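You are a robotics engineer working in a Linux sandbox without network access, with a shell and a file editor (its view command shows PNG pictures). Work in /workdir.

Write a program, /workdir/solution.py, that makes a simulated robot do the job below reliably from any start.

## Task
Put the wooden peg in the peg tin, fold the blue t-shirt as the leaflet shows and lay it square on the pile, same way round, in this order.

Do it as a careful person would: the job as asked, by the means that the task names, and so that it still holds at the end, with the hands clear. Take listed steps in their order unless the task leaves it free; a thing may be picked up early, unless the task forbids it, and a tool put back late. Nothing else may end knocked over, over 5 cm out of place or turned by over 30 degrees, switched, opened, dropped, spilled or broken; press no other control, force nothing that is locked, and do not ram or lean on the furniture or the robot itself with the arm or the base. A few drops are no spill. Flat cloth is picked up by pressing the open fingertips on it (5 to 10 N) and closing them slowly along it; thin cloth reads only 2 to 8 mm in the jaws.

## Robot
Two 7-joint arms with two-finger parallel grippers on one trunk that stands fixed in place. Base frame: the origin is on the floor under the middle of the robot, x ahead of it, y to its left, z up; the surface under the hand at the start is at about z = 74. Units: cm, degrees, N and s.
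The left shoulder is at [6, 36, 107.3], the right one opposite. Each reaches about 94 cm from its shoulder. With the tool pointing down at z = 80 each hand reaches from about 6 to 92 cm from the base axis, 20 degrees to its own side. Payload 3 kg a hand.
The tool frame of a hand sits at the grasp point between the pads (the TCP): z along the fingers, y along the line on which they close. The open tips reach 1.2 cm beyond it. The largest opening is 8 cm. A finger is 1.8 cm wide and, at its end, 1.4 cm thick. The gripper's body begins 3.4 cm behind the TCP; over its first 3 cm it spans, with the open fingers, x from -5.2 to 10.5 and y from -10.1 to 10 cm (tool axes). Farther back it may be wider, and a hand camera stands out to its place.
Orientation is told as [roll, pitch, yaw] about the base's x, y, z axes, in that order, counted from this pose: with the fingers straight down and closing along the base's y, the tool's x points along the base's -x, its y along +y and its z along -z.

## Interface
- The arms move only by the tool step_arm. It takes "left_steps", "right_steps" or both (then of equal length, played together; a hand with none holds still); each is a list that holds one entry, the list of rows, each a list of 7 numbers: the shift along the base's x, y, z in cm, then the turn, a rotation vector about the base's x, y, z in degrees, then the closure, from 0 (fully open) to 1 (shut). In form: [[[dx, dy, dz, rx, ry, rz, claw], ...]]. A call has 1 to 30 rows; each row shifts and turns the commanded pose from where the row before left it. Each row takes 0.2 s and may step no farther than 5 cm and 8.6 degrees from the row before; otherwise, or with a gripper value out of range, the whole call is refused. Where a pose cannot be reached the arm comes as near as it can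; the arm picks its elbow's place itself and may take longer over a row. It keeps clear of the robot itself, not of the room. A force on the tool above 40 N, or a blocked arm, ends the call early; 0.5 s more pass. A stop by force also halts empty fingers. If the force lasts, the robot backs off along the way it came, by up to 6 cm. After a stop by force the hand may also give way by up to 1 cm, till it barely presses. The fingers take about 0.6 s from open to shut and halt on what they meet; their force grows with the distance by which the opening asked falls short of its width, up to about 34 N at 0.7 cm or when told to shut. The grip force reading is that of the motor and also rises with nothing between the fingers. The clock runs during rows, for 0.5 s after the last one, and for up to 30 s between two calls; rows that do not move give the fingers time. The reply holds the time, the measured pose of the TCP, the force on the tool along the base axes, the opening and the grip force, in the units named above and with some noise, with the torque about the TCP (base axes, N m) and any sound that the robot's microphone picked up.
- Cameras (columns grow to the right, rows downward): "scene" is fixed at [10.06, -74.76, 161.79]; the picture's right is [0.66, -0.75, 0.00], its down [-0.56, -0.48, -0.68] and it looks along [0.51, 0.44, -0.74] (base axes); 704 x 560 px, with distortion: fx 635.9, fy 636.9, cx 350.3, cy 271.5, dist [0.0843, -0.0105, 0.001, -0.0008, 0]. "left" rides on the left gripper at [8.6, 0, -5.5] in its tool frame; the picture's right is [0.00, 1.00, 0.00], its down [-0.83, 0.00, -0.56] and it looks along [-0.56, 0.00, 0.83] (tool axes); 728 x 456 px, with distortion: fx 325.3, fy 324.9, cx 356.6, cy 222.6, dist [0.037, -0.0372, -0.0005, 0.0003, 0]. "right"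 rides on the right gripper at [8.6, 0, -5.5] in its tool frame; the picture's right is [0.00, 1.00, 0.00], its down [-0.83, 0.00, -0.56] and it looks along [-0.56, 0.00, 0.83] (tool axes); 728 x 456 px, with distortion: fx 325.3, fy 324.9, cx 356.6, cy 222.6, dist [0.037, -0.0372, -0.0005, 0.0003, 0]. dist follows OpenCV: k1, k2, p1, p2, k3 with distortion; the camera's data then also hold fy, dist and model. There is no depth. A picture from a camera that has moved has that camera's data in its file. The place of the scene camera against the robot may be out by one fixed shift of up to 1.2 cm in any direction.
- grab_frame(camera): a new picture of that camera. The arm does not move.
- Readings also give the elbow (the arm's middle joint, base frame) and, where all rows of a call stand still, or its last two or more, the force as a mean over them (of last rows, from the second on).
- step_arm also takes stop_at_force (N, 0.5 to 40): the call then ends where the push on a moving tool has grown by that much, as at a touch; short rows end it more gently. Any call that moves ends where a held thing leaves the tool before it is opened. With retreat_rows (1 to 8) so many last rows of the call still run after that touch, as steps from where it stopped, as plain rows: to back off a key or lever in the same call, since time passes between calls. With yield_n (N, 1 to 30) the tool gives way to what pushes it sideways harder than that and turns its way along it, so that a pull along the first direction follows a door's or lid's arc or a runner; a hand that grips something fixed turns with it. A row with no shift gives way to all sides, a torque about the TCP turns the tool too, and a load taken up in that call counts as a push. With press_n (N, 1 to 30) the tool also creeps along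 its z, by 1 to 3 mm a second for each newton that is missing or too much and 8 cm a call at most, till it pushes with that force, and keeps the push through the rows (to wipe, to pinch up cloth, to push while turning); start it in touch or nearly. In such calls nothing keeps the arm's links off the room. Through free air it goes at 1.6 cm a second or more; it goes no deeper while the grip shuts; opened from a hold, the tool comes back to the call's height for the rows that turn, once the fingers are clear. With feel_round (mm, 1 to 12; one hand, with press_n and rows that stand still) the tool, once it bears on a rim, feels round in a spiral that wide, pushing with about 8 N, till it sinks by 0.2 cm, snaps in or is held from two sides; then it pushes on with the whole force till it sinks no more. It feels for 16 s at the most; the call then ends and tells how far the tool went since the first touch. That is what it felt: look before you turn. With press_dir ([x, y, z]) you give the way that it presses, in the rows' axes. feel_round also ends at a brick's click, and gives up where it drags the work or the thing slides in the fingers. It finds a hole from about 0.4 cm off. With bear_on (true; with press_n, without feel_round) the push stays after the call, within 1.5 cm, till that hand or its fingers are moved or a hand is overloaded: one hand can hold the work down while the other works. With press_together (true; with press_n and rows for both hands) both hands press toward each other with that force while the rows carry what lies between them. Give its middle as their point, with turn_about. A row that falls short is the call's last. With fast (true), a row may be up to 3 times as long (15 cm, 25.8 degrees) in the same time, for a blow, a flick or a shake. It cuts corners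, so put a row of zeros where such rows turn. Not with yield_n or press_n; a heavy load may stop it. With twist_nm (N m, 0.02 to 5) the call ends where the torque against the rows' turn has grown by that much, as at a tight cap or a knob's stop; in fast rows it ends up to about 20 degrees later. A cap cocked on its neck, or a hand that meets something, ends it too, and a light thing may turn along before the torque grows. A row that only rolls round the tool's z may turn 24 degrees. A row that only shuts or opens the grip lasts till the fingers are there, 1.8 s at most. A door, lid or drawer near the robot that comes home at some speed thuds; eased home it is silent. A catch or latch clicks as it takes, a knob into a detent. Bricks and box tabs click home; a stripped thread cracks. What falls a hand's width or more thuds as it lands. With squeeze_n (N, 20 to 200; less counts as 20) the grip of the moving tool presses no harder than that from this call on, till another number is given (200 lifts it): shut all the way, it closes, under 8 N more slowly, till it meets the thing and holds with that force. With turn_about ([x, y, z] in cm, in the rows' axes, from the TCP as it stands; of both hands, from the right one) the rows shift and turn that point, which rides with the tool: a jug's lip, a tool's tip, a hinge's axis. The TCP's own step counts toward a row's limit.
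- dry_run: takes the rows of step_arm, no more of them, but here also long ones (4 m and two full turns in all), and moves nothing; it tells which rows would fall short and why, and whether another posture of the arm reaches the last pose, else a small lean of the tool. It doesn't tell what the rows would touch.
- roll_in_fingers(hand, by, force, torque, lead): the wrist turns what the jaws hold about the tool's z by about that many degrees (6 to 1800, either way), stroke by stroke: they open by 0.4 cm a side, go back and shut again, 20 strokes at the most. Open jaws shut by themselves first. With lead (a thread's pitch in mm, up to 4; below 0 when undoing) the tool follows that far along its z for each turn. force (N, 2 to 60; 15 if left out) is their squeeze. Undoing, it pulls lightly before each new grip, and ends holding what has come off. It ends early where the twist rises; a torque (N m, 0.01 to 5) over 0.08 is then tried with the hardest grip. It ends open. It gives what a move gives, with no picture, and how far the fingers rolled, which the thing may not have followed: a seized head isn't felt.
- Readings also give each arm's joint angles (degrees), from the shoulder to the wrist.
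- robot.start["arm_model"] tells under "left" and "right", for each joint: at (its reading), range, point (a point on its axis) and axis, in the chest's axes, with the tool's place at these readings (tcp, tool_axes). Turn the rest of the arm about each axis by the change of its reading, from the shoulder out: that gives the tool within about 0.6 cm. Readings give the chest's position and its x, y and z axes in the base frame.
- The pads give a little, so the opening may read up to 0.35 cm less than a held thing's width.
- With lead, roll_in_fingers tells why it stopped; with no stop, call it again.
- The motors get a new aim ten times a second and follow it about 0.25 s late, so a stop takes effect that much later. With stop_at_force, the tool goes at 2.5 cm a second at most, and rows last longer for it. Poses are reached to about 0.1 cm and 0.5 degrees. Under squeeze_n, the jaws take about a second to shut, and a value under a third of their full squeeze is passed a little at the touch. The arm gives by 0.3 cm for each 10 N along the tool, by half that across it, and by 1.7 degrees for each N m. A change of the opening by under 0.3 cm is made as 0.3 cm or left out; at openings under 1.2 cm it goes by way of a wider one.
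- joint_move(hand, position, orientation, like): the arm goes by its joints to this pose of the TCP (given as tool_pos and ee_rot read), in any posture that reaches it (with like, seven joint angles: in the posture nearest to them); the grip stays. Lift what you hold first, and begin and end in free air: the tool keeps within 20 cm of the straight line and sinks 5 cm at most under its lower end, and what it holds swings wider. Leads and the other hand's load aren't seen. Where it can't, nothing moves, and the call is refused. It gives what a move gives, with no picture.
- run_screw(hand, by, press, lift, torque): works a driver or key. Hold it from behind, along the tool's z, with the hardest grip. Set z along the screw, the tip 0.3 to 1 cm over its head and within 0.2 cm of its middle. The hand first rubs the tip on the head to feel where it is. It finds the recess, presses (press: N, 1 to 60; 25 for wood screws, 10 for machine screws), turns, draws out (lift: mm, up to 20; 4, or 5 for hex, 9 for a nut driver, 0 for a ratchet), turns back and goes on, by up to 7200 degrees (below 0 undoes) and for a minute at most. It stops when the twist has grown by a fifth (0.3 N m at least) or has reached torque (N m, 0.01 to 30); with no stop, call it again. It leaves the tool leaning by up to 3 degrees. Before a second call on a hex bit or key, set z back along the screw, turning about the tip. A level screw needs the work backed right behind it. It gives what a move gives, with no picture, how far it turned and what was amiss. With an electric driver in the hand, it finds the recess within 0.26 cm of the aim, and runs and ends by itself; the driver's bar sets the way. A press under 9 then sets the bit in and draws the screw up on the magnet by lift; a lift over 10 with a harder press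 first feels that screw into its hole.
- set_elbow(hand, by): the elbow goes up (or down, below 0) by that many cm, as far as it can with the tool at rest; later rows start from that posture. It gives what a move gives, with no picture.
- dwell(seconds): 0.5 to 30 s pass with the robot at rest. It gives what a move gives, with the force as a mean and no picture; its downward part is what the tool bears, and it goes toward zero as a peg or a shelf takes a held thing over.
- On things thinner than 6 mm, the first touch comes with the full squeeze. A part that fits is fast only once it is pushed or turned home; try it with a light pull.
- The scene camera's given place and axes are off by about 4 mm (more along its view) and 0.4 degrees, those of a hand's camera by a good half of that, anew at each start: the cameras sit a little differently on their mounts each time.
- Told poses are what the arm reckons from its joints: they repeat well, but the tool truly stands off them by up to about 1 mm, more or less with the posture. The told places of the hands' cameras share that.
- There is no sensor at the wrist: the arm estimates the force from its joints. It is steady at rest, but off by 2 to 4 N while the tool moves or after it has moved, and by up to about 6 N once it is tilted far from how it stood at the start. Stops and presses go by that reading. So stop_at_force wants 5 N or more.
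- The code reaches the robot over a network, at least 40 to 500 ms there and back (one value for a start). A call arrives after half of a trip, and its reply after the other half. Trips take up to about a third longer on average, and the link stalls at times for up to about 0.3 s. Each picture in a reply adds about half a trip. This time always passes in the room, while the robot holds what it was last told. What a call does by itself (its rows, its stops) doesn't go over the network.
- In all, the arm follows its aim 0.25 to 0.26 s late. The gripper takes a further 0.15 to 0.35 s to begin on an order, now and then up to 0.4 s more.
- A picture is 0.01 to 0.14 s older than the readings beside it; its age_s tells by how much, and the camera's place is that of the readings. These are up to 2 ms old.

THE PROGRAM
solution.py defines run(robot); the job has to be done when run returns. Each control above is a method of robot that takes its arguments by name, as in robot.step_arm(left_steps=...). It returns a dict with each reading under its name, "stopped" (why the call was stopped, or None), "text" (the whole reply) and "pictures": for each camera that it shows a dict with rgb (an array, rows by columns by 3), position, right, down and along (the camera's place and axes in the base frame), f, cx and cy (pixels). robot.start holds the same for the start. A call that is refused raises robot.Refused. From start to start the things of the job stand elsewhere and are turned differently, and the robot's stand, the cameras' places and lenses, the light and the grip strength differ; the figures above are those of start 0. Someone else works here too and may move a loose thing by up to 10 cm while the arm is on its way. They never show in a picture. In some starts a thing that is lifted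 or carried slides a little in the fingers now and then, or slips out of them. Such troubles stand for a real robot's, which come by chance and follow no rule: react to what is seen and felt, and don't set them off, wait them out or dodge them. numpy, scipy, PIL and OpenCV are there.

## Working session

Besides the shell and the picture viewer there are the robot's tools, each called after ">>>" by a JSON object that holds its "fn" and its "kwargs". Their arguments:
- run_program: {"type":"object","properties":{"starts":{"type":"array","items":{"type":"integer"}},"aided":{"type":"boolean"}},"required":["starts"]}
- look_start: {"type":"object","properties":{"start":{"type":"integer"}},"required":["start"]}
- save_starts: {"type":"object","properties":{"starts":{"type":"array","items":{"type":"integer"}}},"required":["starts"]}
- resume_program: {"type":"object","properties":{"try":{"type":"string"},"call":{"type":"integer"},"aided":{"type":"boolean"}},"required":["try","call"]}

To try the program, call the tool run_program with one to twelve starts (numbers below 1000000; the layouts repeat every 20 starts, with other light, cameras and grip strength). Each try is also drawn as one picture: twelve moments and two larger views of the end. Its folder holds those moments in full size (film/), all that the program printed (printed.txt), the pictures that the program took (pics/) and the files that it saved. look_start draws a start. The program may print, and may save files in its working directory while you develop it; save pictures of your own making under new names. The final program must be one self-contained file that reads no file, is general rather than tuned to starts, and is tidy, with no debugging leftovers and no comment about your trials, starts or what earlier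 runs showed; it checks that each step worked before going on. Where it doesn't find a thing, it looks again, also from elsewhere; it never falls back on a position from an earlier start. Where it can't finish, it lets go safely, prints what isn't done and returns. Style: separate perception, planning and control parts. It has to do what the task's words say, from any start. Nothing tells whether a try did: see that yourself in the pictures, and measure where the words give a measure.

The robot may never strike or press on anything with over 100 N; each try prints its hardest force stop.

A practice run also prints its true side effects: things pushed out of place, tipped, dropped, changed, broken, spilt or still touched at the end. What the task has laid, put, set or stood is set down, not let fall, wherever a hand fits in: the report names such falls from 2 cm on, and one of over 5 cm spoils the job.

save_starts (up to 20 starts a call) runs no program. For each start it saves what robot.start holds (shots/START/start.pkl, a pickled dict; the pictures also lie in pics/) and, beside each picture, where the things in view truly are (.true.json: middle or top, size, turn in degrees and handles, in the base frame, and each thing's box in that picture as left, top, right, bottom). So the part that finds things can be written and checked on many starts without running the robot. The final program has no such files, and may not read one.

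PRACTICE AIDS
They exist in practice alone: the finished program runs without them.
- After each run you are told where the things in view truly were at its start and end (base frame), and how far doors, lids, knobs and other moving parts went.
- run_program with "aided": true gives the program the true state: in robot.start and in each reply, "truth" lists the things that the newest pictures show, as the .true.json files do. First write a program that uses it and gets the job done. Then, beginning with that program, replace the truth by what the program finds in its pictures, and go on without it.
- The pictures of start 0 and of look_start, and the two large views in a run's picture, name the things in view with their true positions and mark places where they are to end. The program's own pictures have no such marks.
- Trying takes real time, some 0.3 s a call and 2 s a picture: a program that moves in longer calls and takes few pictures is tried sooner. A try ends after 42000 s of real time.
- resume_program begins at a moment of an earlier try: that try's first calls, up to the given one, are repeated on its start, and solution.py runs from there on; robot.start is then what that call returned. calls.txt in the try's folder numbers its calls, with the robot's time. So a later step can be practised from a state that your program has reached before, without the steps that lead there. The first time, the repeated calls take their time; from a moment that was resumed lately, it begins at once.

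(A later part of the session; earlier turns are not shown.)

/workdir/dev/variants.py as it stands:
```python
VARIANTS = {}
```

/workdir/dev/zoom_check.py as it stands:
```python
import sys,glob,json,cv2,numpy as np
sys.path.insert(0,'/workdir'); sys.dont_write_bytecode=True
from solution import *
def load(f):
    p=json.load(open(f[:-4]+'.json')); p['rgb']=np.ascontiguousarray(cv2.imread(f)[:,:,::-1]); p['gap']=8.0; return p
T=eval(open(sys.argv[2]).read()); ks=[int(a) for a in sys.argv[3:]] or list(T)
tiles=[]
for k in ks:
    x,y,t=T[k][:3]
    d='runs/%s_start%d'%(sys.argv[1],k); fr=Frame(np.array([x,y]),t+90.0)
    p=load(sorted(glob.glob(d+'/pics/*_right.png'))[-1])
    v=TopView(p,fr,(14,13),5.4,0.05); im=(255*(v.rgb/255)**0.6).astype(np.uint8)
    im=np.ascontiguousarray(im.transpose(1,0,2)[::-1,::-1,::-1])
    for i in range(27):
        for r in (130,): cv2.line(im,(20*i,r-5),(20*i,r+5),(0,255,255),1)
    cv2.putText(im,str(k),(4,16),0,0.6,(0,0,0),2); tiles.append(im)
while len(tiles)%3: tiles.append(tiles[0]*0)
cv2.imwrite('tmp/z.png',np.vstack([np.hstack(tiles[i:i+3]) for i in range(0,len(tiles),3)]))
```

```bash
cd /workdir; cat src/a_geom.py src/c_plan.py
```

```text
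"""Put the peg in its tin, fold the t-shirt as the leaflet shows and lay it on the pile.

A limp shirt only stays square in two hands, and the left hand doesn't reach the pile. So the
pile is slid toward the middle to take the shirt and is then slid back to where it stood.

Units are cm, degrees and N, in the robot's base frame. The file has five parts:
geometry, perception, planning, control and the job itself.
"""
from contextlib import suppress
from dataclasses import dataclass, replace

import cv2
import numpy as np
from scipy.interpolate import BPoly
from scipy.optimize import minimize
from scipy.spatial.transform import Rotation

LEFT, RIGHT = HANDS = ("left", "right")
SIDE_OF = {LEFT: 1, RIGHT: -1}
SHOULDER = {LEFT: np.array([6.0, 36.0, 107.3]), RIGHT: np.array([6.0, -36.0, 107.3])}
TABLE_Z = 74.0
MAX_GAP = 8.0
TIP_REACH = 1.2  # how far the fingertips stand beyond the TCP
TIN_RADIUS, TIN_HEIGHT = 4.2, 5.0
PEG_LENGTH, PEG_RADIUS = 8.2, 0.8
FOLDED_WIDTH, FOLDED_LENGTH = 18.0, 22.0  # from the leaflet
FOLDED_HEIGHT = 2.1
PILE_HEIGHT = 2 * FOLDED_HEIGHT


class JobError(Exception):
    """A step could not be done."""


class NotSeen(JobError):
    """A picture doesn't show what was looked for."""


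# ---------------------------------------------------------------- geometry

def heading(angle):
    """The horizontal unit vector at this angle from the base's x."""
    return np.array([np.cos(np.radians(angle)), np.sin(np.radians(angle))])


def bearing(vector):
    return float(np.degrees(np.arctan2(vector[1], vector[0])))


def wrap(angle, period=360.0):
    return (angle + period / 2) % period - period / 2


def distance(p, q):
    return float(np.linalg.norm(p - q))


def parts(count):
    """Even steps from just after 0 to 1."""
    return np.arange(1, count + 1) / count


def above(xy, height):
    """The point at this height over the table."""
    return np.array([xy[0], xy[1], TABLE_Z + height])


def attitude(yaw, lean=(0.0, 0.0)):
    """Fingers down at this yaw, with the hand leant toward `lean` by its length in degrees."""
    return (Rotation.from_rotvec([-lean[1], lean[0], 0.0], degrees=True)
            * Rotation.from_rotvec([0.0, 0.0, yaw], degrees=True))


@dataclass(frozen=True)
class Frame:
    """Axes on the table: `a` runs along the angle, `b` to the left of it."""
    origin: np.ndarray
    angle: float

    @property
    def axes(self):
        cos, sin = heading(self.angle)
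        return np.array([[cos, sin], [-sin, cos]])

    def vector(self, a, b):
        return np.array([a, b]) @ self.axes

    def point(self, a, b):
        return self.origin + self.vector(a, b)

    def local(self, xy):
        return (xy - self.origin) @ self.axes.T

    def world(self, ab):
        return self.origin + np.asarray(ab) @ self.axes

    def moved(self, a, b, turn=0.0):
        return Frame(self.point(a, b), self.angle + turn)

    def is_near(self, other, shift, turn):
        return (distance(self.origin, other.origin) < shift
                and abs(wrap(self.angle - other.angle)) < turn)

    def toward(self, other, part):
        return Frame(self.origin + part * (other.origin - self.origin),
                     self.angle + part * (other.angle - self.angle))

    def swung(self, length, turn):
        """The axes after they have gone this far to their left, on an arc."""
        return self.moved(*length * np.sinc(turn / 360) * heading(90 + turn / 2), turn)


@dataclass(frozen=True)
class Pose:
    """A hand's place, given by the point between its fingertips; no gap keeps the grip."""
    tip: np.ndarray
    rot: Rotation
    gap: float = None

    @property
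    def tcp(self):
        return self.tip + self.rot.apply([0.0, 0.0, TIP_REACH])

    @property
    def height(self):
        return self.tip[2] - TABLE_Z

    def shifted(self, xy=(0.0, 0.0), up=0.0):
        return replace(self, tip=self.tip + [xy[0], xy[1], up])

    def at_height(self, height):
        return replace(self, tip=above(self.tip, height))

    def opened(self, gap):
        return replace(self, gap=gap)

    def carried(self, old, new):
        """The pose that stands to the axes `new` as this one stands to `old`."""
        return replace(self, tip=above(new.world(old.local(self.tip[:2])), self.height),
                       rot=attitude(new.angle - old.angle) * self.rot)


# ---------------------------------------------------------------- planning

SPARE = 2.0  # the room to spare that plans aim for
PARK = Pose(above((40.0, 42.0), 25.0), attitude(0.0), MAX_GAP)  # the left hand, out of the view
# From here the left arm reaches across, in a posture with its elbow away from the right arm.
ENTRY = Pose(above((47.0, 13.0), 14.0), attitude(0.0))
ENTRY_JOINTS = [15.0, 10.0, 15.0, 140.0, -5.0, 32.0, 35.0]
# Balls that cover a hand, its camera and its wrist: place from the fingertips, and radius.
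HAND_BALLS = np.array([[0.0, -7.5, 6.5, 2.7], [0.0, -2.5, 6.5, 2.7], [0.0, 2.5, 6.5, 2.7],
                       [0.0, 7.5, 6.5, 2.7], [-8.4, 0.0, 7.0, 2.5], [0.0, 0.0, 20.0, 6.5]])


def wrist(hand, pose):
    """The top of the hand, and the wrist's pivot, which lies beside it toward the shoulder."""
    axis = pose.rot.apply([0.0, 0.0, 1.0])
    top = pose.tip + 21.9 * axis
    inward = np.cross(axis, np.cross(SHOULDER[hand] - top, axis))
    return top, top + 8.8 * inward / np.linalg.norm(inward)


def reach_margin(hand, pose):
    """How far the wrist is from the arm's full stretch and from its tightest bend."""
    span = distance(wrist(hand, pose)[1], SHOULDER[hand])
    return min(span - 22.5, 71.5 - span)


def crossing_margin(poses):
    """How far the left wrist stays from the right arm, where it reaches across in front of it."""
    top = wrist(LEFT, poses[LEFT])[0]
    return min(distance(top, SHOULDER[RIGHT]) - 21.0,
               distance(top, wrist(RIGHT, poses[RIGHT])[1]) - 16.5)


@dataclass(frozen=True)
class Room:
    """What the hands and the cloth have to keep clear of."""
    tin: np.ndarray
    leaflet: np.ndarray  # the near left corner of its ground
    front: float         # from this x on there is known to be table

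    def from_tin(self, points):
        return np.linalg.norm(points[:, :2] - self.tin, axis=1) - TIN_RADIUS

    def from_leaflet(self, points, heights=0.0):
        """The leaflet stands like a tent, so its face recedes with the height."""
        return np.maximum(self.leaflet[0] + 0.35 * heights - points[:, 0],
                          points[:, 1] - self.leaflet[1])

    def cloth_margins(self, outline):
        return [self.from_tin(outline).min(), self.from_leaflet(outline).min(),
                outline[:, 0].min() - self.front + SPARE]

    def hand_margins(self, hand, pose):
        balls, radii = pose.tip + pose.rot.apply(HAND_BALLS[:, :3]), HAND_BALLS[:, 3]
        heights = balls[:, 2] - TABLE_Z
        over_tin = heights - TIN_HEIGHT - 2 * PEG_RADIUS
        from_other_base = np.linalg.norm(balls[:, :2] - SHOULDER[hand][:2] * [1, -1], axis=1) - 9.8
        return [reach_margin(hand, pose), np.min(from_other_base - radii),
                np.min(self.from_leaflet(balls, heights) - radii),
                np.min(np.maximum(self.from_tin(balls), over_tin) - radii)]


def best_choice(margins, effort, starts, steps):
    """The values that leave room to spare in all margins for the least effort."""
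    def cost(values):
        return np.sum(np.minimum(np.array(margins(values)) - SPARE, 0.0) ** 2) + effort(values)

    simplex = np.vstack([np.zeros(len(steps)), np.diag(steps)])
    best = min((minimize(cost, start, method="Nelder-Mead",
                         options=dict(initial_simplex=start + simplex, xatol=0.4, fatol=0.02)).x
                for start in starts), key=cost)
    if min(margins(best)) < -SPARE:
        raise JobError("there is no room to work within reach of both hands")
    return best


def azimuth(hand, xy):
    return bearing(xy - SHOULDER[hand][:2])


def turn_between(hand, start, goal):
    """The rotation vector between two poses, the way round that doesn't wind the wrist up."""
    twists = [wrap(bearing(pose.rot.apply([1.0, 0.0, 0.0])) - azimuth(hand, pose.tip[:2]))
              for pose in (start, goal)]
    turn = (goal.rot * start.rot.inv()).as_rotvec(degrees=True)
    if abs(turn[2]) > 60.0 and abs(twists[1] - twists[0] - turn[2]) > 180.0:
        return turn * (1 - 360.0 / np.linalg.norm(turn))
    return turn


def viewing_pose(hand, centre, height, yaw=0.0):
    """The pose in which a hand's camera looks down on a point, or the nearest within reach."""
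    rot = attitude(yaw, 20.0 * heading(yaw))
    camera = above(centre - 0.14 * height * heading(yaw), height)
    ideal = Pose(camera - rot.apply([-8.6, 0.0, 5.5 + TIP_REACH]), rot)
    poses = [ideal.shifted(shift * heading(azimuth(hand, ideal.tip[:2])))
             for shift in sorted(range(-25, 10), key=abs)]
    return max(poses, key=lambda pose: min(reach_margin(hand, pose), 1.0))


# The peg is as long as the tin is wide. It is taken with the hand leant one way and put in with
# the hand leant the other way, so that it stands aslant on the tin's floor when it is let go.
PEG_SLANT = 50.0
PEG_GRIP_OFFSET = 1.4
PEG_GAP = 3.8
# Points of the palm and of the outsides of the fingers, as places from the fingertips.
HAND_UNDERSIDE = np.array(
    [(x, y, 4.6) for x in (-2.5, 0.0, 2.5) for y in np.linspace(-10.4, 10.4, 21)]
    + [(x, side * (PEG_GAP / 2 + 1.4), 0.5) for x in (-0.9, 0.9) for side in (-1, 1)])


@dataclass(frozen=True)
class PegGrip:
    hand: str
    lean: float

    def pick(self, peg, tin):
        """The pose astride the peg, rolled and shifted aside as far as it takes to clear the tin."""
        outward = azimuth(self.hand, peg.origin)
        along = Frame(peg.origin, outward + wrap(peg.angle - outward, 180.0))
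        leant = attitude(along.angle, along.vector(self.lean, 0.0))
        away = -np.sign(along.local(tin)[1])

        def clearance(pose):
            points = pose.tip + pose.rot.apply(HAND_UNDERSIDE) - above(tin, TIN_HEIGHT)
            beside = np.linalg.norm(points[:, :2], axis=1) - TIN_RADIUS - 0.3
            return min(np.maximum(beside, points[:, 2]).min(), 0.25)

        return max((Pose(above(along.point(PEG_GRIP_OFFSET, away * shift), 0.45 + 0.04 * roll),
                         attitude(0.0, along.vector(0.0, away * roll)) * leant, PEG_GAP)
                    for shift in (0.0, 0.4, 0.8, 1.2) for roll in range(0, 21, 2)), key=clearance)

    def yaw_at(self, tin):
        return azimuth(self.hand, tin) - 90.0 * SIDE_OF[self.hand]

    def hover(self, tin):
        """The pose over the tin from which the camera sees its rim past the peg."""
        along = Frame(tin, self.yaw_at(tin))
        return Pose(above(along.point(2.5, 0.0), 11.5), attitude(along.angle, along.vector(-14.0, 0.0)))

    def put(self, tin, drawn_back):
        """The pose with the peg's end on the tin's floor by its wall, or drawn back along the peg."""
        along = Frame(tin, self.yaw_at(tin))
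        run, rise = (PEG_LENGTH / 2 + PEG_GRIP_OFFSET + drawn_back) * heading(PEG_SLANT)
        return Pose(above(along.point(run - 2.5, 0.0), 0.55 + rise),
                    attitude(along.angle, along.vector(self.lean - PEG_SLANT, 0.0)))


def laying_back_path(astride):
    """An arc about the peg's free end, which lays it flat even if it hangs from the fingers."""
    outward = heading(bearing(astride.rot.apply([1.0, 0.0, 0.0])))
    radius = PEG_LENGTH / 2 + PEG_GRIP_OFFSET
    return [astride.opened(0.0).shifted(radius * (cos - 1) * outward, radius * sin)
            for cos, sin in map(heading, (75.0, 50.0, 25.0, 0.0))]


def plan_peg_grip(peg, tin):
    """The first grip with which a hand reaches both things."""
    return max((PegGrip(hand, lean) for hand in HANDS for lean in (22.0, 12.0)), key=lambda grip: min(
        1.0, *(reach_margin(grip.hand, pose) for pose in (grip.pick(peg, tin), grip.put(tin, 0.0)))))


@dataclass(frozen=True)
class Pinch:
    """A grip on a cloth's edge: one finger on the cloth, the other on the table beside it."""
    edge: np.ndarray  # the point of the edge that is taken
    outward: float    # the direction from the cloth over that edge
    bite: float       # how much cloth goes between the fingers
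    thickness: float  # how high the cloth lies there
    rot: Rotation

    @property
    def gap(self):
        return self.bite + 0.8

    @property
    def held(self):
        """The point of the cloth that ends at the fingertips."""
        return self.edge - self.bite * heading(self.outward)

    def pose(self, clearance):
        middle = self.held + heading(self.outward) * self.gap / 2
        return Pose(above(middle, self.thickness + clearance), self.rot, self.gap)

    def descent(self):
        return [self.pose(clearance) for clearance in (2.2, 1.8, 1.4, 0.8, 0.55 * (1 - self.thickness))]

    def moved_out(self, offset):
        return replace(self, edge=self.edge + offset * heading(self.outward))

    def has_hold(self, gap):
        """Whether shut fingers that read this gap have all the layers between them."""
        return 0.06 + 0.15 * self.thickness < gap < 1.5


def flattening_stroke(pinches):
    """The stroke that lays pinched edges back as they were."""
    return np.mean([pinch.edge - pinch.held for pinch in pinches.values()], axis=0)


# The left hand works at the hem and the right at the sleeve. The shirt is folded a little wider
# at the sleeves, since that half ends on top and has to cover the other.
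CREASE = {LEFT: FOLDED_WIDTH / 2 - 0.15, RIGHT: FOLDED_WIDTH / 2 + 0.8}
SIDE_LEAN = {LEFT: 2.0, RIGHT: 3.5}  # brings the outer finger down to the table
SIDE_STROKE, HEM_STROKE = 3.0, 3.5   # how far the opened fingers go on, to lay an edge flat


def side_pinches(shirt, side):
    """The left hand takes the side seam by the hem, the right the cuff, where they lie out."""
    edges = {}
    if shirt.extent(side, (0.0, 0.3)) > CREASE[LEFT] + 2.0:
        edges[LEFT] = 2.5, shirt.side_edge(side, (0.03, 0.25))
    if shirt.extent(side, (0.55, 1.0)) > CREASE[RIGHT] + 2.0:
        tip, cuff = shirt.cuff(side)
        edges[RIGHT] = tip - 2.0, cuff
    pinches = {}
    for hand, (a, edge) in edges.items():
        yaw = shirt.frame.angle + edge.angle
        outward = yaw + 90 * side
        pinches[hand] = Pinch(shirt.frame.point(a, edge.at(a)), outward, bite=2.9, thickness=0.4,
                              rot=attitude(yaw, SIDE_LEAN[hand] * heading(outward)))
    return pinches


def side_fold_paths(frame, pinches, side):
    """Arches that take the pinched edges to their mirror images in the crease."""
    paths = {}
    for hand, pinch in pinches.items():
        a, b = frame.local(pinch.held)
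        crease = side * CREASE[hand]
        slant = wrap(pinch.outward - 90 - frame.angle, 180.0)
        paths[hand] = []
        for part in parts(12):
            cos, sin = heading(180 * part)
            tip = above(frame.point(a, crease + (b - crease) * cos),
                        0.3 + 0.8 * abs(b - crease) * sin + 1.2 * part)
            lean = SIDE_LEAN[hand] * (1 - part) * heading(pinch.outward)
            paths[hand].append(Pose(tip, attitude(frame.angle + slant * cos, lean)))
    return paths


def side_fold_poses(shirt, side):
    """The hands' poses at the beginning and at the end of a side fold."""
    pinches = side_pinches(shirt, side)
    paths = side_fold_paths(shirt.frame, pinches, side)
    stroke = shirt.frame.vector(0.0, -SIDE_STROKE * side)
    return [(hand, pose) for hand in pinches
            for pose in (pinches[hand].pose(0.0), paths[hand][-1].shifted(stroke))]


def first_side(room, shirt):
    """The left side goes in first, unless the hands have no room there."""
    return max((1, -1), key=lambda side: min(
        0.5, *(min(room.hand_margins(*pose)) for pose in side_fold_poses(shirt, side))))


PAIR_SPREAD = 6.3  # from a folded shirt's axis to each of two hands that hold one edge of it
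HEM_LEAN = 8.0


def pair_pose(hand, frame, height, lean, splay=(12.0, 12.0)):
    """One of two hands back to back across the axes, leant apart to make room for the wrists."""
    side = SIDE_OF[hand]
    return Pose(above(frame.point(0.0, side * PAIR_SPREAD), height),
                attitude(frame.angle - 90 * side,
                         frame.vector(lean, side * splay[HANDS.index(hand)])))


def hem_pinches(strip):
    poses = {hand: pair_pose(hand, strip.frame, 0.0, -HEM_LEAN) for hand in HANDS}
    return {hand: Pinch(pose.tip[:2], strip.frame.angle + 180, bite=2.3, thickness=1.2, rot=pose.rot)
            for hand, pose in poses.items()}


def hem_fold_paths(strip, pinches, draw):
    """The hands draw the strip toward the robot by `draw`, then take its hem to the collar."""
    start = np.mean([strip.frame.local(pinch.held)[0] for pinch in pinches.values()])
    radius = (strip.length - pinches[LEFT].bite - 0.5 - start) / 2
    stations = [(start - draw * part, 1.2, -HEM_LEAN) for part in parts(1 + int(draw / 1.5))]
    for part in parts(18):
        cos, sin = heading(180 * part)
        stations.append((start - draw + radius * (1 - cos),
                         0.5 + 0.75 * radius * sin ** 1.3 + 1.7 * part, -HEM_LEAN * (1 - part)))
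    return {hand: [pair_pose(hand, strip.frame.moved(a, 0.0), height, lean)
                   for a, height, lean in stations] for hand in HANDS}


def sliding_poses(shirt, side):
    """Where the hands press to slide a shirt: on its folded side, or on both if `side` is 0."""
    return {hand: Pose(above(shirt.frame.point(a, 4.5 * side), 0.9), attitude(shirt.frame.angle),
                       2.0 if side else MAX_GAP)
            for hand, a in ((LEFT, 3.5), (RIGHT, shirt.length - 8.5))}


def place_for_side_fold(room, shirt, side):
    """Where a shirt with the other side folded in should lie for this side to be folded."""
    sliding = sliding_poses(shirt, -side)
    poses = side_fold_poses(shirt, side) + list(sliding.items())
    outline = shirt.points[::20]

    def margins(move):
        place = shirt.frame.moved(*move)
        found = room.cloth_margins(place.world(outline))
        for hand, pose in poses:
            found += room.hand_margins(hand, pose.carried(shirt.frame, place))
        for pose in sliding.values():  # the spread side can be pulled along, but not pushed
            shift = pose.carried(shirt.frame, place).tip - pose.tip
            found.append(SPARE - shift[:2] @ shirt.frame.vector(0.0, 2.0 * side))
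        return found

    return shirt.frame.moved(*best_choice(margins, sliding_effort, [np.zeros(3)], (3, -5 * side, 4)))


def sliding_effort(move):
    return 0.002 * float(np.dot(move, move))


def place_for_hem_fold(room, strip):
    """Where the strip should lie for its hem to be taken, and how far it is then drawn in."""
    pinches = hem_pinches(strip)
    paths = hem_fold_paths(strip, pinches, 0.0)
    before = [(hand, pinch.pose(3.0)) for hand, pinch in pinches.items()]
    before += sliding_poses(strip, 0).items()
    after = [(hand, pose) for hand, path in paths.items()
             for pose in (path[2], path[-1].shifted(strip.frame.vector(HEM_STROKE, 0.0)))]
    outline = strip.points[::20]

    def margins(values):
        place = strip.frame.moved(*values[:3])
        found = room.cloth_margins(place.world(outline))
        for frame, poses in ((place, before), (place.moved(-abs(values[3]), 0.0), after)):
            for hand, pose in poses:
                found += room.hand_margins(hand, pose.carried(strip.frame, frame))
        return found

    best = best_choice(margins, lambda values: sliding_effort(values[:3]) + 0.05 * abs(values[3]),
                       [np.zeros(4)], (4, 5, 4, 3))
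    return strip.frame.moved(*best[:3]), abs(best[3])


def folded_ground(middle):
    """Points that cover a folded shirt whose middle lies in these axes."""
    span = np.linspace(-0.52, 0.52, 7)
    return middle.world([(a * FOLDED_LENGTH, b * FOLDED_WIDTH) for a in span for b in span])


HANG = 21.0  # the height of the fingertips at which a packet held by its fold just hangs free
OVER_PILE = HANG + PILE_HEIGHT + 0.6
PACKET_BITE, PACKET_LEAN = 3.3, 6.0
# Place from the pile's middle, height and lean of the hands as they lay the packet down. Its free
# end first hangs down behind the pile and is then drawn over the edge, so that it trails.
LAYING = np.array([(15.5, OVER_PILE, -12.0), (13.0, PILE_HEIGHT + 16.5, -12.0),
                   (3.0, PILE_HEIGHT + 8.5, -12.0), (4.2 - FOLDED_LENGTH / 2, PILE_HEIGHT + 2.0, 0.0)])
RELEASE_SWING = 11.0


def packet_pose(hand, frame, height, lean):
    """Both hands lean to the left, which keeps the left arm away from the right shoulder."""
    return pair_pose(hand, frame, height, lean, splay=(19.0, 8.5))


def packet_pinches(fold):
    """Both hands on the packet's fold, where the axes `fold` point out over it."""
    poses = {hand: packet_pose(hand, fold, 0.0, PACKET_LEAN) for hand in HANDS}
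    return {hand: Pinch(pose.tip[:2], fold.angle, PACKET_BITE, thickness=2.4, rot=pose.rot)
            for hand, pose in poses.items()}


def lifted(fold, part):
    """The axes under the held fold, on its way up."""
    return fold.moved(-PACKET_BITE - 0.45 * HANG * part ** 1.5, 0.0)


def lifting_paths(fold):
    return {hand: [packet_pose(hand, lifted(fold, part), 0.6 + (OVER_PILE - 0.6) * part,
                               PACKET_LEAN * (1 - part)) for part in parts(8)] for hand in HANDS}


def laying_paths(fold, pile):
    """Over to the collar of the pile (its middle's axes), then down and back to its fold."""
    beyond, height, lean = LAYING[0]
    eased = parts(14) - np.sin(2 * np.pi * parts(14)) / (2 * np.pi)
    way = [(lifted(fold, 1.0).toward(pile.moved(beyond, 0.0), part), height, lean * part)
           for part in eased]
    for start, end in zip(LAYING, LAYING[1:]):
        for part in parts(1 + int(distance(start[:2], end[:2]) / 2.2)):
            a, height, lean = start + part * (end - start)
            way.append((pile.moved(a, 0.0), height, lean))
    return {hand: [packet_pose(hand, *place) for place in way] for hand in HANDS}


def pushing_pose(pile, side, stand_off=0.0):
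    """The open fingertips low against one side of the pile; on its left the hand leans away."""
    tip = above(pile.point(0.0, side * (FOLDED_WIDTH / 2 + 1.0 + stand_off)), 0.6)
    return Pose(tip, attitude(pile.angle + 90, pile.vector(0.0, 27.0 * (side > 0))), MAX_GAP)


def pushing_way(start, goal, side):
    """Places on a smooth curve that the pile can follow when it is pushed from one side."""
    lead = -side * distance(start.origin, goal.origin) / 3
    curve = BPoly(np.array([[start.origin], [start.point(0.0, lead)],
                            [goal.point(0.0, -lead)], [goal.origin]]), [0.0, 1.0])
    return [Frame(curve(part), wrap(bearing(curve(part, 1)) + 90 * side))
            for part in np.linspace(0, 1, 13)]


@dataclass(frozen=True)
class Meeting:
    """Places for the pile and for the packet beside it, within reach of both hands."""
    pile: Frame
    packet: Frame


def plan_meeting(room, home):
    def meeting_at(length, turn, stagger):
        pile = home.swung(length, turn)
        return Meeting(pile, pile.moved(stagger, FOLDED_WIDTH + 4.5))

    def margins(values):
        meeting = meeting_at(*values)
        pile, packet, (length, turn, _) = meeting.pile, meeting.packet, values
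        found = [SPARE + length - 25.0 * abs(np.radians(turn)), SPARE + (25.0 - abs(pile.angle)) / 3]
        for frame in (home.swung(length / 2, turn / 2), pile, pile.moved(6.0, 0.0), packet):
            found += room.cloth_margins(folded_ground(frame))
        for frame, a, height, lean in ((packet, FOLDED_LENGTH / 2, 4.0, PACKET_LEAN),
                                       (pile, *LAYING[0]), (pile, *LAYING[-1]),
                                       (pile, -FOLDED_LENGTH / 2, 13.0, RELEASE_SWING)):
            poses = {hand: packet_pose(hand, frame.moved(a, 0.0), height, lean) for hand in HANDS}
            found.append(crossing_margin(poses))
            for hand, pose in poses.items():
                found += room.hand_margins(hand, pose)
        return found

    return meeting_at(*best_choice(
        margins, lambda values: 0.03 * values[0] + 0.0003 * values[1] ** 2 + 0.004 * values[2] ** 2,
        [np.array([20.0, angle - home.angle, 0.0]) for angle in (0.0, 15.0, 30.0)], (5, 10, 4)))


def turning_place(room, near):
    """The nearest place at which the packet has room to be turned round."""
    rim = np.hypot(FOLDED_WIDTH, FOLDED_LENGTH) / 2 * heading(np.arange(0, 360, 15)).T
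    return near + best_choice(lambda shift: room.cloth_margins(near + shift + rim),
                              sliding_effort, [np.zeros(2)], (2, -2))
```

```bash
cd /workdir; python3 dev/zoom_check.py 025 tmp/t025.txt; python3 -c "
import cv2; im=cv2.imread('tmp/z.png'); cv2.imwrite('tmp/z.png',cv2.resize(im,None,fx=0.7,fy=0.7,interpolation=cv2.INTER_AREA))"; ls runs/026_start2615 runs/026_start2615/pics runs/026_start2615/film; cat runs/026_start2615/printed.txt; cat dev/mk.sh dev/debug.py dev/skew.py
```

```text
runs/026_start2615:
calls.txt
film
film.png
pics
printed.txt
solution.py

runs/026_start2615/film:
00_0s.png
01_19s.png
02_30s.png
03_51s.png
04_67s.png
05_82s.png
06_100s.png
07_112s.png
08_134s.png
09_169s.png
10_191s.png
11_233s.png

runs/026_start2615/pics:
000_left.json
000_left.png
000_right.json
000_right.png
000_scene.json
000_scene.png
003_left.json
003_left.png
005_left.json
005_left.png
008_left.json
008_left.png
010_left.json
010_left.png
017_left.json
017_left.png
023_left.json
023_left.png
024_left.json
024_left.png
027_right.json
027_right.png
029_right.json
029_right.png
035_left.json
035_left.png
036_right.json
036_right.png
047_right.json
047_right.png
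053_left.json
053_left.png
054_right.json
054_right.png
065_right.json
065_right.png
077_right.json
077_right.png
082_left.json
082_left.png
083_right.json
083_right.png
095_right.json
095_right.png
104_right.json
104_right.png
111_right.json
111_right.png
113_right.json
113_right.png
118_left.json
118_left.png
119_right.json
119_right.png
131_right.json
131_right.png
137_right.json
137_right.png
Done: the peg is in its tin and the folded t-shirt lies on the pile.
cd /workdir; cat src/*.py dev/debug.py dev/variants.py > solution.py; python3 -m py_compile solution.py; date


# ======== development only
import traceback, pickle
_log = open("log.txt", "w")
_shots = []
def note(*a):
    print(*a, file=_log, flush=True)
def snap(arms, *cams):
    for c in cams:
        _shots.append(0)
        cv2.imwrite("s%02d_%s.jpg" % (len(_shots), c), np.asarray(arms.robot.grab_frame(camera=c)["pictures"][c]["rgb"])[:, :, ::-1])
_n = [0]
def show(name, picture, g, height):
    L = g.length
    ar, br = ((-5, 50), (-28, 28)) if L > 32 else ((-5, 29), (-17, 17))
    v = TopView(picture, g.frame.moved(np.mean(ar), 0), ((ar[1] - ar[0]) / 2, br[1]), height, (br[1] - br[0]) / 480)
    v.corner = np.array([ar[0], br[0]])
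    im = v.rgb.copy()
    for p in ((g.points - v.corner) / v.pixel).round().astype(int)[::6]: cv2.circle(im, (int(p[0]), int(p[1])), 0, (255, 255, 0))
    for b in (-9.3, 0, 9.3):
        y = int((b - br[0]) / v.pixel); im[y, ::6] = 255
    im = np.ascontiguousarray(im.transpose(1, 0, 2)[::-1, ::-1, ::-1])
    _n[0] += 1
    cv2.imwrite("o%02d_%s.jpg" % (_n[0], name), im)
    try:
        part = (0.08, 0.5) if name in ("flat", "side", "slid") else (0.1, 0.85)
        l, r = g.side_edge(1, part), g.side_edge(-1, part)
        note("SHOW", name, np.round(g.frame.origin, 2), "ang %.1f len %.2f left %.2f..%.2f right %.2f..%.2f ext %.1f %.1f a0 %.1f hemang %.1f" % (g.frame.angle, L, l.at(0), l.at(L), r.at(0), r.at(L), g.extent(1), g.extent(-1), g.lower_edge().offset, g.lower_edge().angle))
    except JobError as e: note("SHOW", name, e)
_send = Arms.send
def _logged(self, rows, **o):
    s = _send(self, rows, **o); r = self.readings
    who = [f.name for f in traceback.extract_stack()[-4:-1]]
    note("t=%.1f" % r["t"], "/".join(who), *["| %s %s %s F%s gap %.2f gf %.0f q%s" % (h[0], np.round(self.pose(h).tip, 1).tolist(), np.round(r[h + "_ee_rot"]).astype(int).tolist(), np.round(r[h + "_wrist_force"]).astype(int).tolist(), r[h + "_finger_gap"], r[h + "_finger_force"], np.round(r[h + "_joint angles"]).astype(int).tolist()) for h in rows])
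    extra = [l for l in r["text"].split("\n") if not l.startswith(("t:", "left_", "right_", "chest", "head pan", "stops so far", "left joints", "right joints"))]
    if extra: note("   !!", extra)
    return s
Arms.send = _logged
_pic = Arms.picture
def _picture(self, hand):
    r = self.robot.grab_frame(camera=hand); p = r["pictures"][hand]
    for t in r.get("truth", []):
        if "shirt" in t["name"] and "leaf" not in t["name"] and p["position"][2] > 100: note("   truth", {k: v for k, v in t.items() if k in ("centre", "yaw", "top_z", "own_corners", "neck")})
    self.last = {**p, "rgb": np.ascontiguousarray(p["rgb"], np.uint8), "gap": self.gap(hand)}
    return self.last
Arms.picture = _picture
def _after(owner, name, then):
    old = getattr(owner, name) if owner else globals()[name]
    def new(*a, **k):
        try: r = old(*a, **k)
        except JobError as e:
            note("ERROR in", name, e); raise
        then(r, *a); return r
    setattr(owner, name, new) if owner else globals().__setitem__(name, new)
_after(Job, "survey", lambda r, j: (show("flat", j.arms.last, j.shirt, 0.3), note(j.room, j.pile.middle)))
_after(Job, "look_at_long_shirt", lambda r, j, *a: show("side", j.arms.last, j.shirt, 0.5))
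_after(Job, "look_at_strip", lambda r, j, *a: show("strip", j.arms.last, j.shirt, 0.7))
_after(Job, "look_at_packet", lambda r, j, *a: show("hem" if len(a) == 1 else "turned", j.arms.last, j.shirt, 1.3))
_after(Job, "look_at_pile", lambda r, j, c, h, yaw=0: (show("pile" if h < 5 else "laid" if yaw else "end", j.arms.last, j.pile, h - 0.84), h > 5 and snap(j.arms, "scene")))
_after(Job, "take", lambda r, *a: r or note("TAKE FAILED"))
_after(Job, "carry_or_lay_back", lambda r, *a: r or note("SLIP"))
_after(Arms, "take_posture", lambda r, a, *b: note("posture", np.round(a.readings["left_joint angles"]), a.readings["stopped"]))
_after(None, "best_choice", lambda r, m, *a: note("choice", np.round(r, 1), "worst margin %.1f #%d" % (min(m(r)), np.argmin(m(r)))))
_after(None, "cloth_edge_offset", lambda r, *a: note("edge offset", r))
_after(None, "plan_meeting", lambda r, *a: note(r))
for _name in ("find_tin", "find_peg", "tin_holds_peg", "find_leaflet", "find_spread_shirt"):
    _after(None, _name, lambda r, *a, n=_name: note(n, r))
for _name in ("find_pile", "find_folded", "spread_garment", "laying_back_path"):
    _after(None, _name, lambda r, *a, n=_name: n[0] == "l" and note("LAY BACK"))
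_run = run
def run(robot):
    k = int(np.argmin(np.linalg.norm(np.array(LAYOUTS) - robot.start["left_tool_pos"], axis=1)))
    globals().update(VARIANTS.get(k, {}))
    note("layout", k, VARIANTS.get(k, {}))
    try:
        _run(robot)
    except Exception as e:
        note(traceback.format_exc()); print("EXC", repr(e)[:200])
LAYOUTS = [[53.71, 21.25, 106.46], [65.1, 24.63, 108.18], [58.1, 10.08, 106.42], [60.4, 19.41, 106.03], [47.91, 20.92, 102.74], [64.3, 21.6, 98.8], [55.73, 21.79, 102.31], [48.54, 18.94, 102.86], [56.2, 10.97, 101.72], [55.15, 2.65, 105.81], [66.42, 15.63, 99.95], [58.82, 16.59, 103.92], [53.23, 19.14, 107.93], [57.97, 21.5, 103.43], [53.1, 26.42, 107.01], [58.02, 30.55, 106.04], [51.61, 11.82, 102.71], [57.65, 26.66, 104.2], [51.66, 21.54, 100.9], [55.59, 16.95, 98.35]]
import sys,glob,re,numpy as np
for d in sorted(glob.glob('runs/'+sys.argv[1])):
    t=open(d+'/log.txt').read()
    if 'SHOW laid' not in t: continue
    offs=[('%.1f'%float(x) if x!='None' else x) for x in re.findall(r'edge offset \w+ (\S+)',t)]
    u=t[t.index('SHOW turned'):]
    g=[re.findall(r'gap (\S+)',l) for l in u.split('\n') if 'take/pinch' in l or 'turn_over/carry' in l]
    z=[re.findall(r', (\S+)\] \[',l) for l in u.split('\n') if 'take/p' in l]
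    tr=eval([l for l in u[:u.index('SHOW laid')].split('\n') if 'own_corners' in l][-1][9:])
    m=re.search(r'SHOW laid \[(.*?)\] ang (\S+)',u); a=np.radians(float(m[2])); o=np.array(m[1].split(),float)
    nk=(np.array(tr['neck'][:2])-o)@[-np.sin(a),np.cos(a)]
    mt=re.match(r'SHOW turned .* ang (\S+) .*hemang (\S+)',u)
    ts=[float(re.match(r't=(\S+)',l)[1]) for l in u.split('\n') if 'take/pinch' in l or 'turn_over/carry' in l]
    print(d.split('start')[1],'nk %.1f'%nk,'offs',*offs,'hemang',mt[2],'dang %.0f'%(float(mt[1])-180-float(m[2])),'gap',*g[0],*g[-1],'z',*z[0],*z[1],'dt',*np.round(np.diff(ts),1))
```

View /workdir/tmp/z.png

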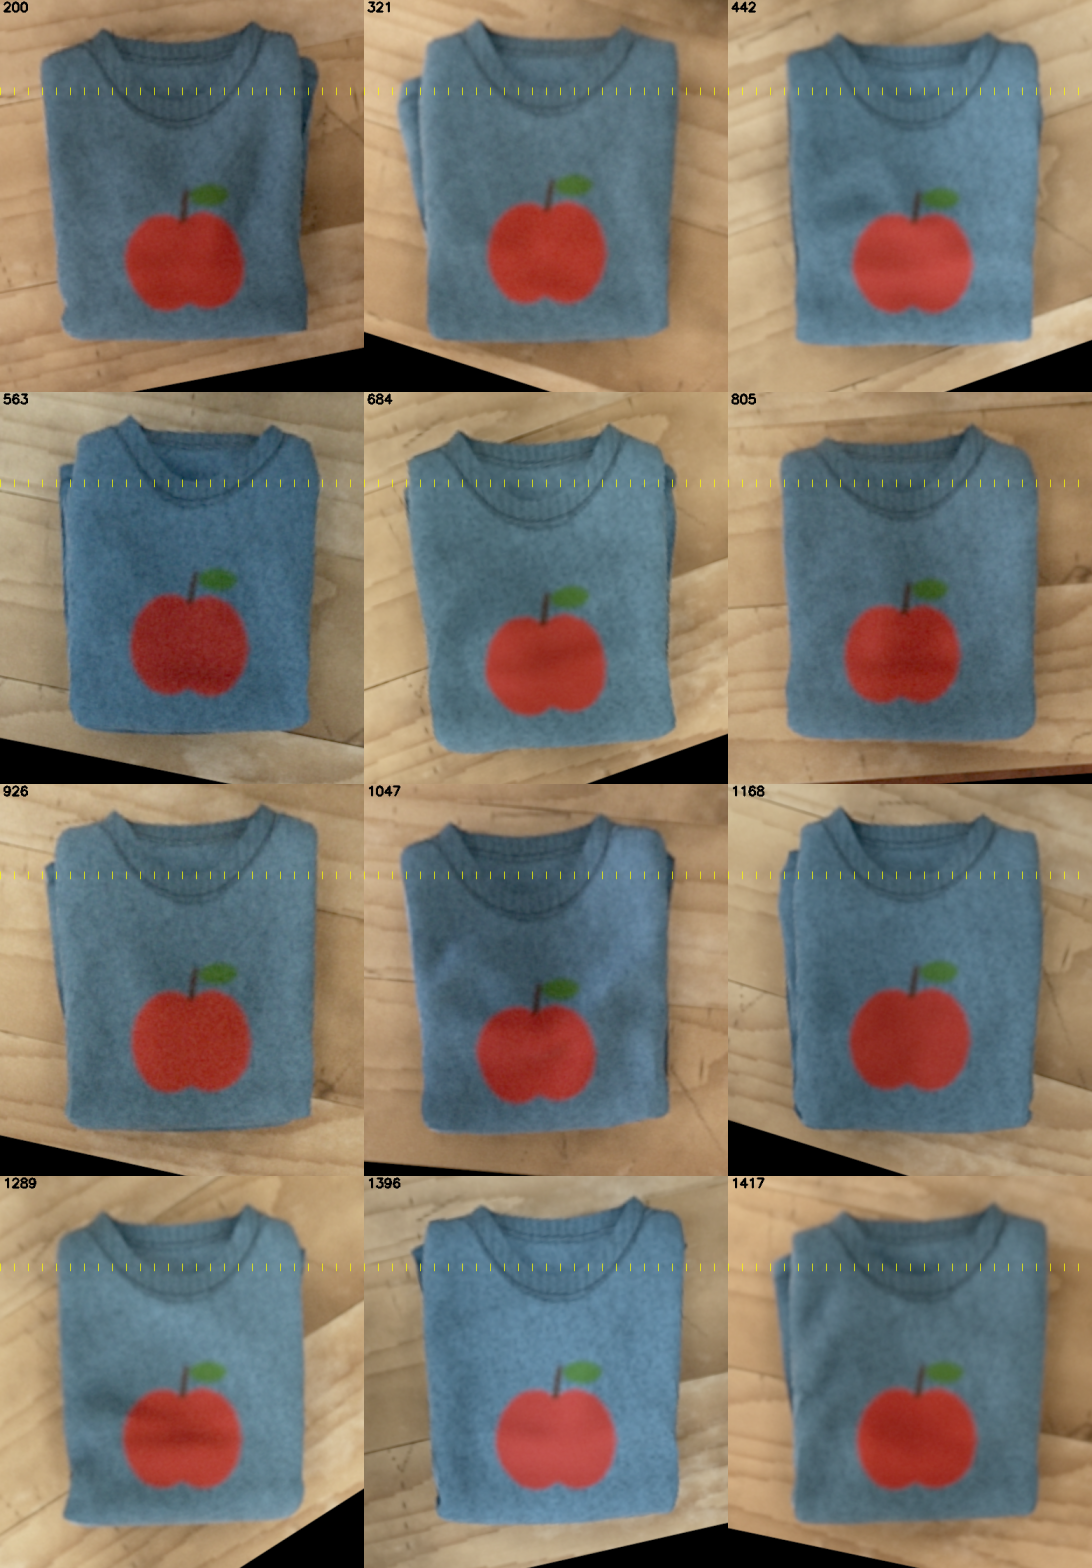

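```bash
cd /workdir; cat src/d_ctl.py; grep -n "^def \|^class \|    def " src/b_see.py
```

```text
# ----------------------------------------------------------------- control

ATTEMPTS = 3


class Arms:
    """Moves the hands and keeps the newest readings."""

    MAX_ROWS = 30
    EMPTY_GAP = 0.1  # shut fingers that read less hold nothing

    def __init__(self, robot):
        self.robot = robot
        self.readings = dict(robot.start)
        self.asked_gap = {hand: self.gap(hand) for hand in HANDS}

    def gap(self, hand):
        return min(float(self.readings[hand + "_finger_gap"]), MAX_GAP)

    def holds(self, hand):
        return self.asked_gap[hand] == 0.0 and self.gap(hand) > self.EMPTY_GAP

    def pose(self, hand):
        rot = Rotation.from_euler("xyz", self.readings[hand + "_ee_rot"], degrees=True)
        return Pose(self.readings[hand + "_tool_pos"] - rot.apply([0.0, 0.0, TIP_REACH]), rot)

    def picture(self, hand):
        picture = self.robot.grab_frame(camera=hand)["pictures"][hand]
        return {**picture, "rgb": np.ascontiguousarray(picture["rgb"], np.uint8),
                "gap": self.gap(hand)}

    def send(self, rows, **options):
        """Plays rows of (shift, turn, gap) for each hand; returns why it was stopped, if it was."""
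        for first in range(0, len(next(iter(rows.values()))), self.MAX_ROWS):
            steps = {}
            for hand, all_rows in rows.items():
                part = all_rows[first:first + self.MAX_ROWS]
                steps[hand + "_steps"] = [[[float(x) for x in (*shift, *turn, 1 - gap / MAX_GAP)]
                                           for shift, turn, gap in part]]
                self.asked_gap[hand] = part[-1][2]
            reply = self.robot.step_arm(**steps, **options)
            self.readings.update(reply)
            if reply["stopped"]:
                return reply["stopped"]
        return None

    def rows_along(self, paths, step, turn=8.0):
        """Rows that take each hand through its poses, the hands keeping in step."""
        here = {hand: self.pose(hand).opened(self.asked_gap[hand]) for hand in paths}
        rows = {hand: [] for hand in paths}
        for poses in zip(*paths.values()):
            legs = {}
            for hand, pose in zip(paths, poses):
                pose = pose.opened(here[hand].gap if pose.gap is None else pose.gap)
                legs[hand] = pose.tcp - here[hand].tcp, turn_between(hand, here[hand], pose), pose.gap
                here[hand] = pose
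            count = 1 + int(max(max(np.linalg.norm(shift) / step, np.linalg.norm(spin) / turn)
                                for shift, spin, _ in legs.values()))
            for hand, (shift, spin, gap) in legs.items():
                rows[hand] += [(shift / count, spin / count, gap)] * count
        return rows

    def check_arrived(self, paths):
        for hand, path in paths.items():
            if distance(self.pose(hand).tip, path[-1].tip) > 1.5:
                raise JobError(f"the {hand} hand didn't get where it was sent")

    def follow(self, paths, step=4.8):
        """Takes each hand through its list of poses."""
        stopped = self.send(self.rows_along(paths, step))
        if stopped:
            raise JobError(stopped)
        self.check_arrived(paths)

    def carry(self, paths, step=4.8):
        """Follows paths with something in each hand; ends with False where that slips out."""
        stopped = self.send(self.rows_along(paths, step))
        if not all(self.holds(hand) for hand in paths):
            return False
        if stopped:
            raise JobError(stopped)
        self.check_arrived(paths)
        return True

    def take_posture(self, hand, pose, joints):
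        """Goes to a pose in the posture nearest to these joint angles, if the way is free."""
        with suppress(self.robot.Refused):
            self.readings.update(self.robot.joint_move(
                hand=hand, position=pose.tcp.tolist(), like=joints,
                orientation=pose.rot.as_euler("xyz", degrees=True).tolist()))

    def progress(self, paths):
        """The index of the poses that the hands are nearest to."""
        return int(np.argmin(np.sum([[distance(self.pose(hand).tip, pose.tip) for pose in path]
                                     for hand, path in paths.items()], axis=0)))

    def feel_along(self, paths, force, step=1.0):
        """Follows paths slowly; stops, and returns True, where a hand meets this force."""
        return bool(self.send(self.rows_along(paths, step), stop_at_force=force))

    def press_along(self, paths, force, step, turn):
        """Follows paths at the hands' present height, pressing down with this force."""
        level = {hand: [pose.at_height(self.pose(hand).height) for pose in path]
                 for hand, path in paths.items()}
        self.send(self.rows_along(level, step, turn), press_n=force)
        self.check_arrived(level)

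    def set_gap(self, hands, gap):
        self.send({hand: [(np.zeros(3), np.zeros(3), gap)] for hand in hands})

    def press(self, hands, force, rows=5):
        """Lets the fingertips creep down till they press with this force."""
        self.send({hand: [(np.zeros(3), np.zeros(3), self.asked_gap[hand])] * rows
                   for hand in hands}, press_n=force)

    def pinch(self, pinches, force=8.0):
        """Sweeps each outer finger up to the inner one, which stays pressed on the cloth."""
        self.press(pinches, force, rows=8)
        for _ in range(ATTEMPTS):
            count = 1 + int(max(self.gap(hand) for hand in pinches) / 0.5)
            rows = {}
            for hand, pinch in pinches.items():
                gap = self.gap(hand)
                shift = np.append(-heading(pinch.outward) * (gap - 0.4) / 2 / count, 0.0)
                rows[hand] = [(shift, np.zeros(3), gap * (1 - part)) for part in parts(count)]
                rows[hand] += [(np.zeros(3), np.zeros(3), 0.0)] * 2
            if not self.send(rows, press_n=force):
                return

    def let_go(self, hands, onward, gap=2.5, rise=0.0, swing=0.0):
        """Opens and strokes onward, which lays the pinched edge flat, then lifts the hands.

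        With a swing, in degrees, the wrists stay behind while the fingertips go on.
        """
        self.set_gap(hands, gap)
        back = -swing * heading(bearing(onward))
        self.follow({hand: [
            replace(pose.shifted(onward * part, up), rot=attitude(0.0, back * part) * pose.rot)
            for part, up in ((0.33, rise), (0.67, rise), (1.0, rise), (1.0, 4.0), (1.0, 8.0))]
            for hand, pose in zip(hands, map(self.pose, hands))})

    def stand_down(self):
        """Sets down what the hands hold, opens them and lifts them clear."""
        holding = [hand for hand in HANDS if self.holds(hand)]
        if holding:
            self.feel_along({hand: [self.pose(hand).at_height(1.0)] for hand in holding}, 6.0)
            self.set_gap(holding, 2.5)
        self.send({hand: [(np.array([0.0, 0.0, 3.0]), np.zeros(3), self.asked_gap[hand])] * 4
                   for hand in HANDS})


3:def project(picture, points):
19:def finger_mask(picture):
30:class TopView:
33:    def __init__(self, picture, frame, reach, height, pixel=0.1):
47:    def world(self, pixels):
50:    def cloth(self):
53:    def on_wood(self, values):
60:    def yellow(self):
63:    def colourless(self):
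70:    def on_table(self):
76:    def behind_tin(self, tin):
85:    def outlines(self, mask, least_area, thinnest=0.5):
95:def area(outline):
99:def centroid(outline):
104:def find_tin(picture, near, reach):
123:def tin_holds_peg(picture, tin):
132:def peg_contrast(brightness, angle, pixel):
138:    def mean(at_a, at_b, half_a, half_b):
150:def find_peg(picture, near, reach, tin):
159:    def best_at(angle):
170:def find_leaflet(picture, near, reach):
185:def cloth_patches(picture, near, reach, height, pixel=0.1):
195:class Edge:
200:    def at(self, place):
204:    def angle(self):
208:def fit_edge(along, across, span, side):
225:class Garment:
231:    def points(self):
235:    def length(self):
239:    def middle(self):
243:    def extent(self, side, part=(0.0, 1.0)):
248:    def side_edge(self, side, part):
252:    def lower_edge(self):
256:    def width(self, part):
260:    def cuff(self, side):
266:    def squared(self, part):
275:    def squared_to_side(self, side, half_width):
283:    def with_axis(self, offset, turn):
292:def garment_along(outline, angle):
298:def find_folded(picture, near, angle, reach, height):
303:def has_folded_size(garment, tolerance):
308:def find_spread_shirt(picture, near, reach):
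316:def spread_garment(outline):
320:    def mismatch(angle):
332:def red_print(picture, outline, height):
342:def find_pile(picture, near, reach, height):
354:def cloth_edge_offset(picture, point, outward, height):
```

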